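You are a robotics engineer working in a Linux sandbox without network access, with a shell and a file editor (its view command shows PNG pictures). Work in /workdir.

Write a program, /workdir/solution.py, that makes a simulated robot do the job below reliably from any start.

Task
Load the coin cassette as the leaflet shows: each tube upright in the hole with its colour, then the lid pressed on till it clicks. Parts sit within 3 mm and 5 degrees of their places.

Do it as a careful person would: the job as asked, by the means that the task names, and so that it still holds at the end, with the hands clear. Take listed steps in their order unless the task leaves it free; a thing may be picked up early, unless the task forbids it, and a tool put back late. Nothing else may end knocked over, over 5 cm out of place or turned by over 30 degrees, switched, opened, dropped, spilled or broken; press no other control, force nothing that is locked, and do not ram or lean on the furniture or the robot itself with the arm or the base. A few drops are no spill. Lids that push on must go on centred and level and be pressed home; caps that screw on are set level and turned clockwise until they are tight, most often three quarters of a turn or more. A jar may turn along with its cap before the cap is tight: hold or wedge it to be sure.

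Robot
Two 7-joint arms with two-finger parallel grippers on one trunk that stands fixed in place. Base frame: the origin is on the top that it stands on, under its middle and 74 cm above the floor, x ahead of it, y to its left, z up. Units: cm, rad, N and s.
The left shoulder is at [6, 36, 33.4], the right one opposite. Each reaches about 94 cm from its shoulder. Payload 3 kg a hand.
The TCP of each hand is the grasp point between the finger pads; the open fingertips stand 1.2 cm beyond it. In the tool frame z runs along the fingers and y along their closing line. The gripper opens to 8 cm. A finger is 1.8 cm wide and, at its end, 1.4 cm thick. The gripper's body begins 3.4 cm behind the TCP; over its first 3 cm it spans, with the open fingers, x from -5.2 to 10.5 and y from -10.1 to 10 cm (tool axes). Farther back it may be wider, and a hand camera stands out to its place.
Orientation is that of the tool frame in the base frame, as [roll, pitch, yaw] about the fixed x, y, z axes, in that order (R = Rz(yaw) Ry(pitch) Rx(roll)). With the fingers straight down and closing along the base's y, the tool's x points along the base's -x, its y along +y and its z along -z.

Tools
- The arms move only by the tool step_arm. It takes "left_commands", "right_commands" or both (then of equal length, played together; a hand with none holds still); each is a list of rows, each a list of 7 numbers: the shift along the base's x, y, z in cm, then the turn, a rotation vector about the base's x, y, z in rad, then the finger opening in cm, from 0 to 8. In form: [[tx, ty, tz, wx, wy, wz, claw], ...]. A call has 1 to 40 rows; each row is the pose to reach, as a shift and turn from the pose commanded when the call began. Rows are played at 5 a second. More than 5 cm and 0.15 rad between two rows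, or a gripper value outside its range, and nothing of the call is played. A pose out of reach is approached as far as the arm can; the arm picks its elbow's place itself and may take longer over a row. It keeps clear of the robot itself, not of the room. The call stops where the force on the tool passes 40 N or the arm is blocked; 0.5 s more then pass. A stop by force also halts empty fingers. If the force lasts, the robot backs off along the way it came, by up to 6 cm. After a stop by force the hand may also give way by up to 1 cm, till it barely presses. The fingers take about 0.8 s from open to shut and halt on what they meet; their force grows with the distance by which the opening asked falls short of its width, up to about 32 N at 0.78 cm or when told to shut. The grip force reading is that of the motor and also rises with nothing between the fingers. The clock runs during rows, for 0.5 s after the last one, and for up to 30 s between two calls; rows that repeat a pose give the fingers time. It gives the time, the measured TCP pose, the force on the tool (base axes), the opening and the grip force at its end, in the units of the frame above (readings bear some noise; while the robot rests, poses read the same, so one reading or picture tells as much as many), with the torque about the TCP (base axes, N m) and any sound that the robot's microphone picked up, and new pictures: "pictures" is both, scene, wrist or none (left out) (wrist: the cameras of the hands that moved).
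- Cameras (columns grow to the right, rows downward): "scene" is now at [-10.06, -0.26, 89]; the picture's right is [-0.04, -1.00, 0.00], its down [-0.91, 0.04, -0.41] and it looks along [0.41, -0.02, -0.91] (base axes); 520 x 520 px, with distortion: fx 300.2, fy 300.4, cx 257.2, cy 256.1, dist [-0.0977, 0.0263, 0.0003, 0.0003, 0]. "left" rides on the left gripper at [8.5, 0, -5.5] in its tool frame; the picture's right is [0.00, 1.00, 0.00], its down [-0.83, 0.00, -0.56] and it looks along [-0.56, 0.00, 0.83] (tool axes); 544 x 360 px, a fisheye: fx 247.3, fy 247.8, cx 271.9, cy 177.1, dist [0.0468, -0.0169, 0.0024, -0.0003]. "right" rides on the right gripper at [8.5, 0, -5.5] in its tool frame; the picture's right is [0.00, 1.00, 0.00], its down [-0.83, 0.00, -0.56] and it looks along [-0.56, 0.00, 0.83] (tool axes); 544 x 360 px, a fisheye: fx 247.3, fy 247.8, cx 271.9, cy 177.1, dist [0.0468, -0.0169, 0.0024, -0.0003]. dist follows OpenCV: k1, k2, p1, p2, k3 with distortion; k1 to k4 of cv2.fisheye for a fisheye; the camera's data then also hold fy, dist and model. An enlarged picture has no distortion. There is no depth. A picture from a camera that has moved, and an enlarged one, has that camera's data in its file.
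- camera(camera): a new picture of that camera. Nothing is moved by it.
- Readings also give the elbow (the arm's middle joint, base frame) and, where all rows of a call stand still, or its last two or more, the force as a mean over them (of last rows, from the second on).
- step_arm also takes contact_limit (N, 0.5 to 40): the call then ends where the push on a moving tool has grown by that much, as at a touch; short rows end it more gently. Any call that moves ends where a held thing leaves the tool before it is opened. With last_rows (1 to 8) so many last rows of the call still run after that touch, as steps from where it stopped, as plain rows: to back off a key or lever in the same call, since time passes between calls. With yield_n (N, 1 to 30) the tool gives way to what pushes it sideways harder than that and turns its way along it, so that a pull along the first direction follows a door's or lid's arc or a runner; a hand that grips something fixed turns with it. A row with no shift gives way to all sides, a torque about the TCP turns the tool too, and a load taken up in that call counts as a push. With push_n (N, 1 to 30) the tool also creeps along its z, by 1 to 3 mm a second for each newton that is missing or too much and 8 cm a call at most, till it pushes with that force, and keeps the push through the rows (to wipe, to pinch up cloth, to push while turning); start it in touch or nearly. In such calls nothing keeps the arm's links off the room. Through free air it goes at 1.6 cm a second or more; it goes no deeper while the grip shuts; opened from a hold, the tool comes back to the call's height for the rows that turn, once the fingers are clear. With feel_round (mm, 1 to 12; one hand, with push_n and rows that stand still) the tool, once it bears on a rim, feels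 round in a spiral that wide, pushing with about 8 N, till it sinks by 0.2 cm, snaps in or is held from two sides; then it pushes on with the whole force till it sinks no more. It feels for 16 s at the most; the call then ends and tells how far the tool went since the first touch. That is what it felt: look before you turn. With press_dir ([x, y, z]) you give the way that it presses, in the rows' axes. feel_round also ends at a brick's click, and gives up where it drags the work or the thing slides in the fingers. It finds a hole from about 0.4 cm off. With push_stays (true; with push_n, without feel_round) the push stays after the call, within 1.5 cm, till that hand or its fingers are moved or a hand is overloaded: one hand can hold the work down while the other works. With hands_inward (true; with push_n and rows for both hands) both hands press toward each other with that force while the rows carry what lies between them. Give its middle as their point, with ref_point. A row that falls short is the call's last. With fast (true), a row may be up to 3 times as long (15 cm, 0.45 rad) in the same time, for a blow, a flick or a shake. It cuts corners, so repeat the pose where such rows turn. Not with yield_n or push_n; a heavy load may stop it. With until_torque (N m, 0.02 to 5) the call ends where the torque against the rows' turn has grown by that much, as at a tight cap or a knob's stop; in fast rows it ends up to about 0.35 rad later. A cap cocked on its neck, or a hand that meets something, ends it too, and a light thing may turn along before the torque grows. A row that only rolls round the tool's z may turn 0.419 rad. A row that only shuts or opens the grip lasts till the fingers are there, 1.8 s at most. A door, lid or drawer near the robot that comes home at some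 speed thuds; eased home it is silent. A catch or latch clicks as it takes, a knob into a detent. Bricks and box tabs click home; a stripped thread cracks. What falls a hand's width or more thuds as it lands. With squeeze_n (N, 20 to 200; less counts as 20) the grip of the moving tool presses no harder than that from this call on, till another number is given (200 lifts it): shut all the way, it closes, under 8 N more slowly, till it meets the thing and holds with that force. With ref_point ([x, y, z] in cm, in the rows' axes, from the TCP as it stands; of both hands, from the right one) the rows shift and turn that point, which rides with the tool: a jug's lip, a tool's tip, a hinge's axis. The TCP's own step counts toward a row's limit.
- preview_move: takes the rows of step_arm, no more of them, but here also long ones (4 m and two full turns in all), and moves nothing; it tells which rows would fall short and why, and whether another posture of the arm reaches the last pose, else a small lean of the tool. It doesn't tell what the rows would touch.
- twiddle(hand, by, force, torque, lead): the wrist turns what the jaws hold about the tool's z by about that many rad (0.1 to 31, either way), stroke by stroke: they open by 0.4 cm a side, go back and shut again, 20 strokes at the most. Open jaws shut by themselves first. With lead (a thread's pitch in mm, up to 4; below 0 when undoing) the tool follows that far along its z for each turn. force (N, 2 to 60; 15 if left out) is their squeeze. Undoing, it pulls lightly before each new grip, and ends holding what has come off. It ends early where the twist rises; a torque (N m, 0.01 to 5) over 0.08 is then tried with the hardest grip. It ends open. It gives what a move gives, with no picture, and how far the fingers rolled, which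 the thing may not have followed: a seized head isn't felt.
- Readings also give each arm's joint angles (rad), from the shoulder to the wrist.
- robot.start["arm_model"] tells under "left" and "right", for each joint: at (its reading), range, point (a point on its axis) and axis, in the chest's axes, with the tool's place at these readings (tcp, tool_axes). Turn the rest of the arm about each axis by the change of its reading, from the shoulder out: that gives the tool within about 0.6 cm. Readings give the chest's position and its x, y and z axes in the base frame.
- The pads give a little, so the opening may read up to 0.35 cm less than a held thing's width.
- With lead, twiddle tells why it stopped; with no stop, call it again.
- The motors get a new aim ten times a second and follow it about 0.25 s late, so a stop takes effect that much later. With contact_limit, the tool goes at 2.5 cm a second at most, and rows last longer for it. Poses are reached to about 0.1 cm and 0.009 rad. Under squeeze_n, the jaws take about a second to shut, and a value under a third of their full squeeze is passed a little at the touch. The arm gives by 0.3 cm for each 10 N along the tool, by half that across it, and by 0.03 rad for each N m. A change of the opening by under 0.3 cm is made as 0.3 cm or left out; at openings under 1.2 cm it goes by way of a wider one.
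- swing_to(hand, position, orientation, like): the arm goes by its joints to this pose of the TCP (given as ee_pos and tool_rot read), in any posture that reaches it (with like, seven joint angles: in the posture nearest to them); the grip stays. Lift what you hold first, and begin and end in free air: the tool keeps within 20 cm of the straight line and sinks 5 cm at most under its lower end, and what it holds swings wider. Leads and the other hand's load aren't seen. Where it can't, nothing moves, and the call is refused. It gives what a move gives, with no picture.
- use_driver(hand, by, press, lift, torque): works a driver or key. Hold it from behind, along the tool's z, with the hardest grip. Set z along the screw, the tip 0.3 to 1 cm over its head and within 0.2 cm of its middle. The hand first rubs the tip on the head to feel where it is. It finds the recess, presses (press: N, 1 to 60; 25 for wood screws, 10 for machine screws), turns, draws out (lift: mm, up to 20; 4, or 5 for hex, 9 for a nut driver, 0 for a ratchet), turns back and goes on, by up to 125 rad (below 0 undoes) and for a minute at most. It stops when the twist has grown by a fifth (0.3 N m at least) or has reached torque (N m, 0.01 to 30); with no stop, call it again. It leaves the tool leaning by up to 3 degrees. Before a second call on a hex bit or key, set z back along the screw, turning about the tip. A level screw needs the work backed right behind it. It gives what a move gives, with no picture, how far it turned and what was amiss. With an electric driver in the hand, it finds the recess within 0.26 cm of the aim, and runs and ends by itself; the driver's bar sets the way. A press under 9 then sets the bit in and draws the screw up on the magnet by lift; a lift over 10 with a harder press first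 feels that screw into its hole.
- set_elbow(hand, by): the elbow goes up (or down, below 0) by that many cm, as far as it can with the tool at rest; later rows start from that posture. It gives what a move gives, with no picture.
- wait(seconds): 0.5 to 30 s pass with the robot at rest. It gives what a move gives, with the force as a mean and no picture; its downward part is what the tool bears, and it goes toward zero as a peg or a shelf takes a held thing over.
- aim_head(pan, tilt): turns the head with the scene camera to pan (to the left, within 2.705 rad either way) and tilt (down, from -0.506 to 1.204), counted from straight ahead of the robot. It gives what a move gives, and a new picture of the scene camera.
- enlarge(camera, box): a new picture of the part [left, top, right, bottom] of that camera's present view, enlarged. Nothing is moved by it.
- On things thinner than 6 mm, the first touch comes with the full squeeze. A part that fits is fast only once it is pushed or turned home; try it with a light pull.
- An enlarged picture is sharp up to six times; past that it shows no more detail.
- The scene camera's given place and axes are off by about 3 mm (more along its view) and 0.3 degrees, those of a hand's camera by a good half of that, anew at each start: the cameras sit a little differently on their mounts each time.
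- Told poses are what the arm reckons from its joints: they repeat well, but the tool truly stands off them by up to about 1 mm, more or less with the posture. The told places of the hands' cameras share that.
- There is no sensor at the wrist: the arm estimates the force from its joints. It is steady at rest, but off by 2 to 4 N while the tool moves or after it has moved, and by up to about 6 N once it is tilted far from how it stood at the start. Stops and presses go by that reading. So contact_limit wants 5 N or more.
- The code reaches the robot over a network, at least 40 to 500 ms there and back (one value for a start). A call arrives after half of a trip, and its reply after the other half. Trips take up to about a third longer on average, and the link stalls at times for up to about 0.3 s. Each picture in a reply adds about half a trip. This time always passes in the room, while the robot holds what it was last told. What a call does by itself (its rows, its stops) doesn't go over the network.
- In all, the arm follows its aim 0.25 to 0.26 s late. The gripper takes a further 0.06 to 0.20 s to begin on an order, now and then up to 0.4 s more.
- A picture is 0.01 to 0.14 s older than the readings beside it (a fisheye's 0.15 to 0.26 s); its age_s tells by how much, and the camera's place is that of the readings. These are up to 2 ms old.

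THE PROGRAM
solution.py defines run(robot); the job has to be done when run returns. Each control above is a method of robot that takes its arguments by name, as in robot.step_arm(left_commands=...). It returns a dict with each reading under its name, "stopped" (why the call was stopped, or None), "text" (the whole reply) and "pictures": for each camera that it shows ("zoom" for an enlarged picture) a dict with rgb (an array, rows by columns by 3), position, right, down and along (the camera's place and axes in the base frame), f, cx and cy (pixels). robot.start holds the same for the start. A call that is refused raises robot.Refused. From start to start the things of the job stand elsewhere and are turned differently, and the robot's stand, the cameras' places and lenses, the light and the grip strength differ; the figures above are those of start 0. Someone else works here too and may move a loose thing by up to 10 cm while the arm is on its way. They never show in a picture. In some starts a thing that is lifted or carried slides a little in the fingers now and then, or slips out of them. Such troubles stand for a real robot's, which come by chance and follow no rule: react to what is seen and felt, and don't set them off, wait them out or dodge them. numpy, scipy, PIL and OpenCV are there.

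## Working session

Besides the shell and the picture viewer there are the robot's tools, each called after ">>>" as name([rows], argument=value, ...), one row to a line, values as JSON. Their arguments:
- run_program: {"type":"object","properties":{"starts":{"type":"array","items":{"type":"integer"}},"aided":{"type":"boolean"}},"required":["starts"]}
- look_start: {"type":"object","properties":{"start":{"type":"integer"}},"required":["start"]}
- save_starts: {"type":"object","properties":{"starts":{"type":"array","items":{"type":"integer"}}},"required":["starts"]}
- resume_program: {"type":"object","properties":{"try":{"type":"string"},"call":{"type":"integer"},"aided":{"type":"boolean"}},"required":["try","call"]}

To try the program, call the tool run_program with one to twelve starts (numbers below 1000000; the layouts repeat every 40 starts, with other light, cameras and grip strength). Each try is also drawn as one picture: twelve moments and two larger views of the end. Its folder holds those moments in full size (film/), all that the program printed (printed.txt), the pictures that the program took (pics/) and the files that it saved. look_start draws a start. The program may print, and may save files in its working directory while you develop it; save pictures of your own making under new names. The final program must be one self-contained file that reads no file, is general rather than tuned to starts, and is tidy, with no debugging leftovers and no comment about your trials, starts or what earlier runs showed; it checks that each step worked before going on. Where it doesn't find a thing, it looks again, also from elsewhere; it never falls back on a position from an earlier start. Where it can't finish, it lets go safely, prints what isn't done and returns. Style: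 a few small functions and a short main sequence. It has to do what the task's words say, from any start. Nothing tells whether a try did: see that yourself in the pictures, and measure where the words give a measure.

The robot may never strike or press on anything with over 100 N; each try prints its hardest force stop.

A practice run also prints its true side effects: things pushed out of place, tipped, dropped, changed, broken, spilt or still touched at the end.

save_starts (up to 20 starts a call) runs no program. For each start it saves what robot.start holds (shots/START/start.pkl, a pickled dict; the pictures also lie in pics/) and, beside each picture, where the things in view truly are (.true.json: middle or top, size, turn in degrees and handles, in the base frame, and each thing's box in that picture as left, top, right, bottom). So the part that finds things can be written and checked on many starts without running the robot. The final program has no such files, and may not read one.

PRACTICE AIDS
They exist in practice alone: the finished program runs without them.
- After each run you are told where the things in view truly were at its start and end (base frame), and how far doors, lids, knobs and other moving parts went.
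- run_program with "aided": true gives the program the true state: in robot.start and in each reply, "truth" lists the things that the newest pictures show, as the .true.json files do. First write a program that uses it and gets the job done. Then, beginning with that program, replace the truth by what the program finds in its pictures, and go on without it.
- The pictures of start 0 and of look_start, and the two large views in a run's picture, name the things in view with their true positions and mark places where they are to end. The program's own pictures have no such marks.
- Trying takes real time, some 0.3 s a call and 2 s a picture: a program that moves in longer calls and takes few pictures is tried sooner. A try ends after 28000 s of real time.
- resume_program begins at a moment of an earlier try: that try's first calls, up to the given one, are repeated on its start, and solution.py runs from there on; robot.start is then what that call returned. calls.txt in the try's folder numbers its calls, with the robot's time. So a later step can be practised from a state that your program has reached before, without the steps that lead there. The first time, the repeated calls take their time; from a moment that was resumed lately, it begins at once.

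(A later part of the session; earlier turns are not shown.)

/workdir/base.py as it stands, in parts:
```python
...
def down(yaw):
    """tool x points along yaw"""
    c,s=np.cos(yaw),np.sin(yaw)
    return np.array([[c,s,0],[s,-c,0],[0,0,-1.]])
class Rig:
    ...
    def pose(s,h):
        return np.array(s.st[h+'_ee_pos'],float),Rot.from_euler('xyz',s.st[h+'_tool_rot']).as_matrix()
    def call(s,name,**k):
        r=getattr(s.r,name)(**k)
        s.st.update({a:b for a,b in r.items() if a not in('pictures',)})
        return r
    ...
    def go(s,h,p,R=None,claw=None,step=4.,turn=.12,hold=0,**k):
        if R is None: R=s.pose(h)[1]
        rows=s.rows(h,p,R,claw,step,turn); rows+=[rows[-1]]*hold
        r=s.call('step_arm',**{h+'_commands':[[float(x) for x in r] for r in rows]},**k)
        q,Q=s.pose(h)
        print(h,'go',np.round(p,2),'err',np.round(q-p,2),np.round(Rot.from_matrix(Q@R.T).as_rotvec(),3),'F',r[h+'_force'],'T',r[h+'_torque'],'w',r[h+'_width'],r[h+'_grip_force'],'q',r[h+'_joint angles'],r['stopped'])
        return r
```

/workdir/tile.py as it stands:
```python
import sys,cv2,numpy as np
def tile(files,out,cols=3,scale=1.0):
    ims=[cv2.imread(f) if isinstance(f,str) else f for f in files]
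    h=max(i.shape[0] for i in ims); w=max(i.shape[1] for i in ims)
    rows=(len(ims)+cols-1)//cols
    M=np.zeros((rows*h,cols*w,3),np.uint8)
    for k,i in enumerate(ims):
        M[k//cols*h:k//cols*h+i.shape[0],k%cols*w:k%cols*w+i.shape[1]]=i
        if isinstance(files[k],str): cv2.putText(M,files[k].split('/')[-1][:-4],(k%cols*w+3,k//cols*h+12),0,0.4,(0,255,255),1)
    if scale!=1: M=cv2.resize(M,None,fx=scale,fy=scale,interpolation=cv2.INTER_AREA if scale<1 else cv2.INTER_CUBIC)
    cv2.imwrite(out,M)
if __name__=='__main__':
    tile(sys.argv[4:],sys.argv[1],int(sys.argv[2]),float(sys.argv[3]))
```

```bash
cd /workdir; R=$(ls -d runs/* | tail -1); echo $R; sed 's/ q \[[^]]*\]//' $R/printed.txt | grep -v -e ^left_ -e ^chest| cut -c1-400; ls $R/pics/*zoom.png | xargs -n1 basename | tr '\n' ' '; python3 tile.py v/a.png 5 0.6 $(ls $R/pics/*zoom.png)
```

```text
runs/008_start0
right go [ 60 -36  36] err [ 0.    0.03 -0.04] [-0.    -0.004  0.001] F [-1.1, 1.0, 1.1] T [-0.43, -0.12, 0.1] w 8.0 0.1 None
left go [35 70 45] err [ 0.09  0.02 -0.03] [-0.003  0.001 -0.002] F [-1.6, -0.8, 1.4] T [0.02, -0.21, 0.08] w 8.0 0.0 None
right go [ 46.9 -29.9  25. ] err [ 0.01 -0.02 -0.01] [-0.003 -0.003 -0.003] F [-0.5, -1.3, -1.2] T [-0.06, -0.23, -0.09] w 8.0 0.1 None
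right go [ 46.9 -29.9  14. ] err [-0.04  0.    0.07] [-0.001  0.002 -0.   ] F [-1.8, 0.1, -0.6] T [-0.16, -0.09, 0.02] w 8.0 0.0 None
right go [ 46.9 -29.9   9. ] err [ 0.04  0.   -0.04] [-0.     0.    -0.002] F [-2.1, -0.9, 1.2] T [-0.05, -0.14, 0.22] w 8.0 0.0 None
[-2.1, -0.8, 1.2]
right go [ 46.9 -29.9   9. ] err [ 0.03  0.01 -0.03] [-0.    -0.     0.009] F [-2.4, -0.4, 1.5] T [-0.06, -0.18, 0.21] w 2.93 31.6 None
right go [ 46.9 -29.9  24. ] err [-0.07  0.    0.07] [0.002 0.001 0.   ] F [-0.1, -0.3, -4.6] T [-0.15, -0.1, -0.07] w 2.93 32.2 None
[-0.2, -0.2, -4.7]
right go [38.68  8.47 23.  ] err [-0.02  0.01 -0.05] [ 0.004  0.002 -0.004] F [-0.5, 1.0, -4.0] T [-0.2, 0.01, 0.02] w 2.93 32.3 None
off [0.14714327 0.02913515 0.        ]
right go [38.82  8.5  13.8 ] err [-0.    0.   -0.02] [-0.006  0.003  0.003] F [-1.0, -0.1, -2.3] T [-0.22, -0.06, 0.05] w 2.93 32.4 None
right go [38.82  8.5  13.8 ] err [-0.   -0.02 -0.01] [ 0.004  0.002 -0.006] F [-0.9, 0.1, -2.3] T [-0.25, -0.07, -0.01] w 2.93 32.4 None
right go [38.82  8.5  11.  ] err [-0.01  0.01  0.03] [-0.001  0.001  0.003] F [-4.9, -0.5, -2.8] T [-0.36, 0.03, -0.02] w 2.93 31.7 None
off [0.24523879 0.04855859 0.        ]
right go [38.92  8.52 13.8 ] err [ 0.1  -0.08  0.02] [ 0.001 -0.006  0.001] F [-1.4, 0.6, -3.2] T [-0.06, -0.05, 0.1] w 2.93 32.0 None
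right go [38.92  8.52 13.8 ] err [-0.04  0.09 -0.04] [ 0.002  0.002 -0.005] F [-1.3, 0.0, -2.5] T [-0.02, -0.1, 0.11] w 2.93 32.4 None
right go [38.92  8.52 11.  ] err [-0.01  0.04  1.24] [ 0.004 -0.001 -0.004] F [-1.1, 0.3, 0.7] T [0.0, -0.01, -0.03] w 2.9 32.1 stopped in row 5 (right hand): the force on the tool changed by as much as was asked; the commanded pose now lies on the row's line, as far along as the tool got
off [ 0.02913515 -0.14714327  0.        ]
right go [38.71  8.32 13.8 ] err [-0.04 -0.01 -0.02] [-0.004 -0.006  0.005] F [0.0, 0.3, -5.5] T [-0.25, -0.3, 0.1] w 2.9 32.1 None
right go [38.71  8.32 13.8 ] err [ 0.04 -0.05  0.  ] [-0.004  0.003 -0.004] F [-0.3, 0.4, -4.8] T [-0.33, -0.32, -0.01] w 2.89 32.1 None
right go [38.71  8.32 11.  ] err [0.02 0.06 1.25] [-0.003  0.005 -0.004] F [0.1, 1.4, -2.0] T [-0.49, -0.08, 0.06] w 2.89 32.1 stopped in row 6 (right hand): the force on the tool changed by as much as was asked; the commanded pose now lies on the row's line, as far along as the tool got
off [ 0.04855859 -0.24523879  0.        ]
right go [38.73  8.22 13.8 ] err [-0.04 -0.06 -0.04] [0.007 0.003 0.005] F [-0.8, 1.3, -4.4] T [-0.44, -0.14, 0.05] w 2.89 32.1 None
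right go [38.73  8.22 13.8 ] err [ 0.   -0.02  0.01] [-0.002 -0.004  0.005] F [-1.1, 1.5, -3.8] T [-0.34, -0.07, 0.01] w 2.89 32.4 None
right go [38.73  8.22 11.  ] err [0.01 0.11 1.23] [-0.004 -0.002 -0.004] F [-1.4, 0.7, -2.6] T [-0.27, -0.23, -0.04] w 2.89 31.8 stopped in row 6 (right hand): the force on the tool changed by as much as was asked; the commanded pose now lies on the row's line, as far along as the tool got
off [ 0.07769374 -0.39238206  0.        ]
right go [38.75  8.08 13.8 ] err [-0.04 -0.05  0.  ] [-0.004 -0.002 -0.004] F [-0.1, -0.6, -3.8] T [-0.03, -0.04, -0.06] w 2.89 31.3 None
right go [38.75  8.08 13.8 ] err [ 0.06 -0.05  0.09] [0.006 0.005 0.005] F [-0.7, -0.7, -4.3] T [-0.11, -0.17, -0.19] w 2.89 31.7 None
right go [38.75  8.08 11.  ] err [0.01 0.06 1.3 ] [0.01  0.004 0.007] F [-0.6, 1.9, -2.4] T [-0.13, -0.15, -0.02] w 2.89 32.4 stopped in row 5 (right hand): the force on the tool changed by as much as was asked; the commanded pose now lies on the row's line, as far along as the tool got
off [ 0. -0.  0.]
right go [38.68  8.47 13.8 ] err [-0.04 -0.05 -0.04] [-0.01  -0.003 -0.002] F [-1.4, -0.5, -4.1] T [-0.18, -0.19, 0.0] w 2.89 31.8 None
right go [38.68  8.47 13.8 ] err [ 0.03  0.   -0.01] [-0.003 -0.002 -0.004] F [-2.2, -1.4, -4.1] T [-0.2, -0.12, 0.12] w 2.89 32.2 None
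right go [38.68  8.47 11.  ] err [0.07 0.09 1.19] [ 0.001 -0.004 -0.002] F [-1.0, -0.3, -2.1] T [-0.28, -0.05, 0.09] w 2.89 32.5 stopped in row 6 (right hand): the force on the tool changed by as much as was asked; the commanded pose now lies on the row's line, as far along as the tool got
 -3.491]
head pan, tilt: [-0.044, 1.15]
stopped in row 6 (right hand): the force on the tool changed by as much as was asked; the commanded pose now lies on the row's line, as far along as the tool got
right go [38.68  8.47  9.3 ] err [0.01 0.   2.92] [ 0.004 -0.003 -0.002] F [-0.5, 0.0, -2.8] T [-0.12, 0.03, 0.08] w 2.89 31.9 stopped in row 2 (right hand): the force on the tool changed by as much as was asked; the commanded pose now lies on the row's line, as far along as the tool got
right go [38.69  8.47 12.22] err [ 0.02 -0.01  0.  ] [ 0.004  0.006 -0.002] F [-0.5, 0.3, -0.1] T [-0.17, -0.01, 0.13] w 4.49 0.0 None
right go [38.68  8.47 16.  ] err [-0.02 -0.02 -0.05] [-0.007 -0.002 -0.002] F [-1.1, -0.6, -0.1] T [-0.26, -0.22, 0.06] w 4.49 0.0 None
right go [38.68  8.47 22.  ] err [-0.03 -0.03  0.01] [ 0.002 -0.003 -0.002] F [-0.5, 1.0, 0.1] T [-0.29, 0.02, 0.06] w 4.49 0.0 None
right go [18.91 -6.15 22.  ] err [ 0.09  0.04 -0.01] [ 0.01  -0.001 -0.   ] F [0.8, 0.7, 0.2] T [-0.32, 0.01, 0.02] w 6.49 0.2 None
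right go [18.91 -6.15  6.  ] err [-0.07 -0.05  0.03] [-0.005  0.001  0.003] F [-2.0, -1.0, 0.6] T [-0.01, -0.26, -0.02] w 6.49 0.0 None
right go [18.91 -6.15  1.45] err [0.02 0.01 0.03] [-0.002  0.003  0.003] F [0.1, -0.8, -0.8] T [-0.06, 0.03, 0.01] w 6.49 0.0 None
right go [18.91 -6.15  1.45] err [0.02 0.   0.03] [-0.004  0.002 -0.006] F [0.0, -0.8, -0.6] T [-0.06, 0.05, 0.02] w 4.16 32.3 None
right go [18.91 -6.15 17.  ] err [-0.07  0.04 -0.04] [ 0.001 -0.002  0.007] F [-1.8, 0.6, -1.0] T [-0.36, -0.15, 0.05] w 4.16 32.2 None
right go [32.67 -2.4  17.  ] err [ 0.07 -0.04 -0.03] [ 0.    -0.001 -0.005] F [1.1, 0.8, 0.2] T [-0.31, 0.15, 0.06] w 4.16 32.3 None
right go [40.52 -0.85 17.  ] err [ 0.01  0.05 -0.04] [-0.001  0.004  0.005] F [-0.7, 0.8, -0.9] T [-0.3, -0.04, 0.11] w 4.16 32.0 None
off [0.29428655 0.05827031 0.        ]
right go [40.82 -0.79 15.  ] err [-0.06 -0.01  0.02] [-0.002  0.001 -0.002] F [-1.4, 0.6, -0.6] T [-0.32, -0.13, 0.17] w 4.16 31.8 None
right go [40.82 -0.79 15.  ] err [-0.04 -0.03  0.03] [-0.     0.002 -0.004] F [-1.5, 0.6, -0.5] T [-0.31, -0.14, 0.17] w 4.16 32.1 None
right go [40.82 -0.79 12.5 ] err [0.02 0.07 1.83] [-0.002  0.    -0.002] F [-0.9, -0.2, 3.3] T [-0.07, -0.04, 0.26] w 4.16 32.2 stopped in row 5 (right hand): the force on the tool changed by as much as was asked; the commanded pose now lies on the row's line, as far along as the tool got
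[]
off [ 0.02913515 -0.14714327  0.        ]
right go [40.55 -1.   15.  ] err [ 0.06 -0.11 -0.07] [ 0.007 -0.    -0.004] F [-0.4, 0.7, 0.3] T [-0.42, 0.0, 0.11] w 4.16 32.0 None
right go [40.55 -1.   15.  ] err [-0.03  0.02  0.05] [-0.002 -0.001  0.007] F [-0.6, 0.1, 0.6] T [-0.29, -0.02, 0.12] w 4.16 31.6 None
right go [40.55 -1.   12.5 ] err [-0.    0.02  1.81] [-0.     0.     0.003] F [0.2, 0.9, 0.0] T [-0.22, -0.02, 0.19] w 4.16 32.0 stopped in row 5 (right hand): the force on the tool changed by as much as was asked; the commanded pose now lies on the row's line, as far along as the tool got
[]
off [ 0. -0.  0.]
right go [40.52 -0.85 15.  ] err [-0.05  0.01 -0.04] [-0.002  0.     0.003] F [-0.4, 0.2, -1.2] T [-0.15, -0.04, 0.11] w 4.16 31.9 None
right go [40.52 -0.85 15.  ] err [-0.05  0.01  0.02] [-0.     0.001 -0.005] F [-0.1, 0.7, -0.5] T [-0.25, -0.01, 0.1] w 4.16 31.5 None
right go [40.52 -0.85 12.5 ] err [0.06 0.04 0.96] [ 0.    -0.002 -0.007] F [-0.3, -0.4, 0.9] T [-0.09, 0.03, 0.16] w 4.16 31.9 stopped in row 8 (right hand): the force on the tool changed by as much as was asked; the commanded pose now lies on the row's line, as far along as the tool got
[]
t: 73.7
right_ee_pos: [40.55, -0.82, 13.35]
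right_tool_rot: [-3.139, 0.0, -1.38]
right_force: [-7.8, -8.3, 28.3]
right_mean force: [-7.22, -7.42, 25.41]
right_torque: [-0.15, 0.29, -0.03]
right_width: 4.16
right_grip_force: 31.5
right_joint angles: [0.351, 0.204, 0.428, 2.423, -0.166, 0.538, -0.848]
right_elbow: [17.79, -28.1, 62.8]
right joints allow a turn about the tool's z of: [3.142, -3.316]
head pan, tilt: [-0.044, 1.15]
heard: snap dict_keys(['stopped', 'text', 't', 'left_ee_pos', 'left_tool_rot', 'left_force', 'left_mean force', 'left_torque', 'left_width', 'left_grip_force', 'left_joint angles', 'left_elbow', 'right_ee_pos', 'right_tool_rot', 'right_force', 'right_mean force', 'right_torque', 'right_width', 'right_grip_force', 'right_joint angles', 'right_elbow', "right joints allow a turn about the tool's z of
right go [40.55 -0.82 13.35] err [-0.01  0.02 -1.13] [ 0.    -0.002  0.002] F [0.1, 0.7, 0.3] T [-0.34, -0.07, 0.06] w 6.46 0.1 None
right go [40.52 -0.85 20.  ] err [-0.01 -0.07  0.11] [ 0.    -0.002  0.003] F [-0.5, 0.0, 0.1] T [-0.17, -0.06, 0.06] w 6.46 0.1 None
right go [ 35 -45  40] err [-0.05  0.02 -0.03] [ 0.011 -0.006 -0.001] F [-0.5, 1.4, -0.4] T [-0.42, 0.06, 0.19] w 6.46 0.1 None
006_zoom.png 008_zoom.png 012_zoom.png 014_zoom.png 018_zoom.png 040_zoom.png 042_zoom.png 046_zoom.png 052_zoom.png 056_zoom.png 058_zoom.png 071_zoom.png 074_zoom.png 077_zoom.png 080_zoom.png 
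```

View /workdir/v/a.png

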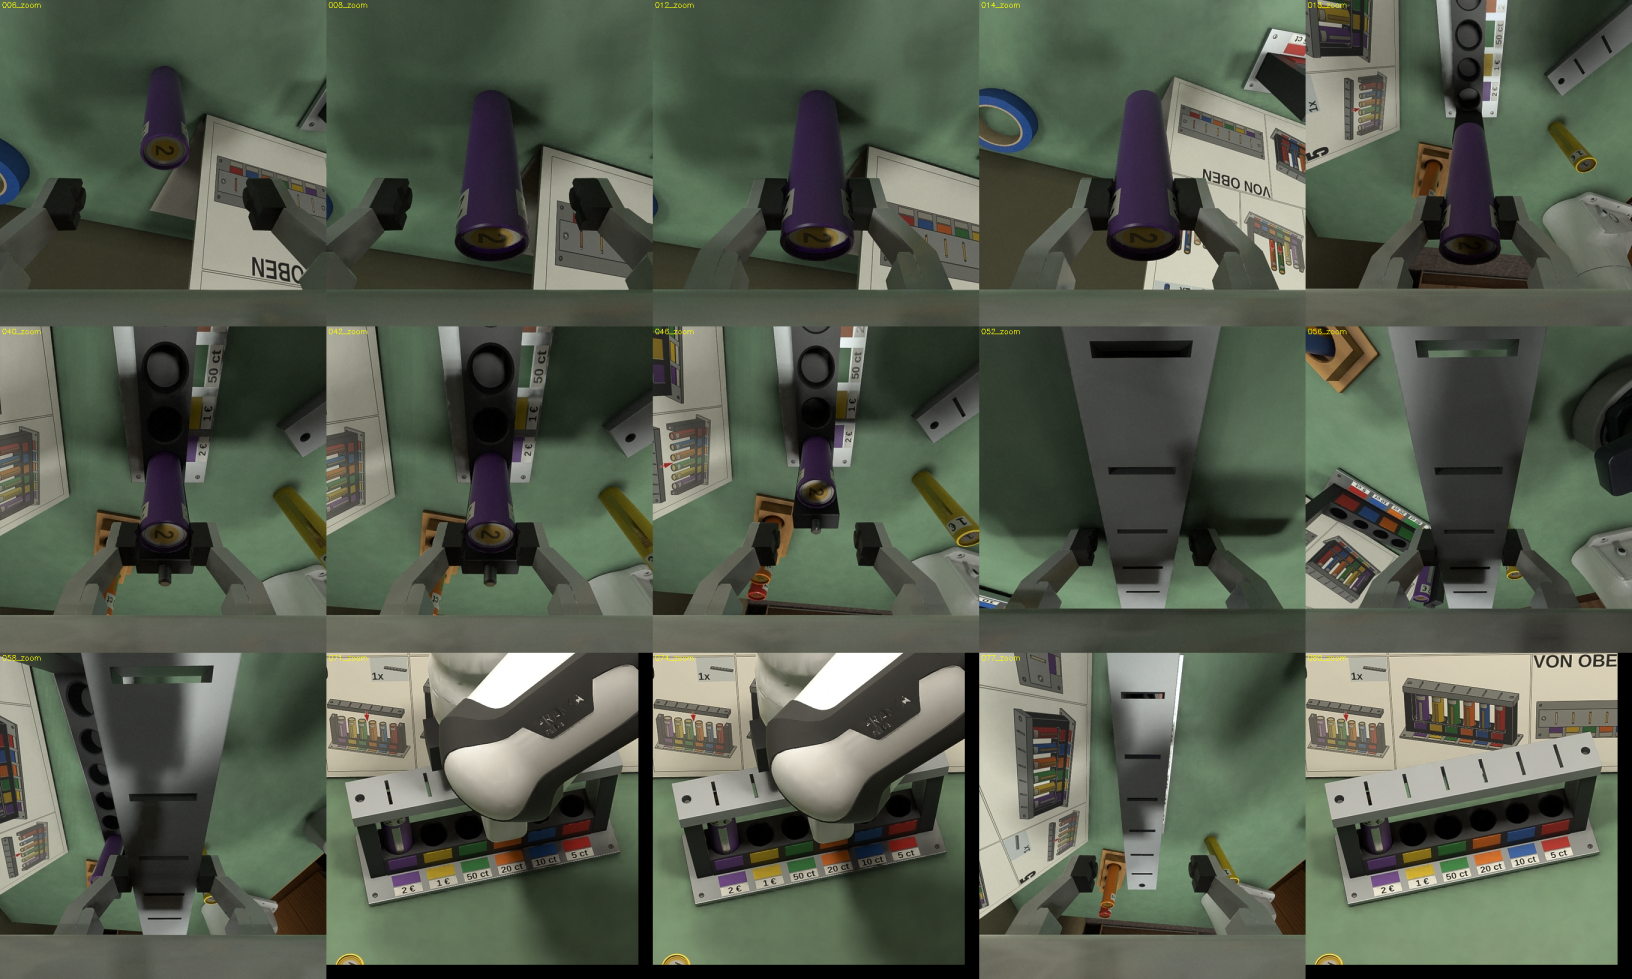

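```bash
cd /workdir
cat > exp5.py <<'E'
def proj(p,X):
    c=(np.asarray(X,float)-p['position'])@np.array([p['right'],p['down'],p['along']]).T
    u,v=c[...,0]/c[...,2],c[...,1]/c[...,2];k=p['dist'];r2=u*u+v*v;g=1+k[0]*r2+k[1]*r2**2
    return np.stack([p['f']*u*g+p['cx'],p['fy']*v*g+p['cy']],-1)
def run(robot):
    g=Rig(robot)
    T=Rot.from_euler('y',.52).as_matrix()
    for h,s in(('left',1),('right',-1)):
        p=g.pose(h)[0]; g.go(h,[p[0],p[1],42]); g.go(h,[40,55*s,40],down(np.pi)@T)
    r=g.call('aim_head',pan=0,tilt=1.1); P=r['pictures']['scene']; truth=r['truth']
    for h in('left','right'): truth+=g.call('camera',camera=h)['truth']
    truth={(t['name'],tuple(t['centre'])):t for t in truth}
    json.dump(list(truth.values()),open('truth.json','w'))
    def zoom(X,m=0):
        uv=proj(P,X); lo,hi=uv.min(0)-m,uv.max(0)+m; c=(lo+hi)/2; s=max((hi-lo).max()/2,43)
        robot.enlarge(camera='scene',box=[float(np.clip(v,0,520)) for v in(*(c-s),*(c+s))])
    zoom([[0,50,0],[0,-52,0],[65,50,0],[65,-52,0]])
    for t in truth.values():
        c=np.array(t['centre'])
        if t['name']=='cassette frame' or t['tilt']: zoom([c+[15,15,0],c-[15,15,0]] if not t['tilt'] else [c])
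E
cat base.py exp5.py > solution.py
```

```text
(no output)
```

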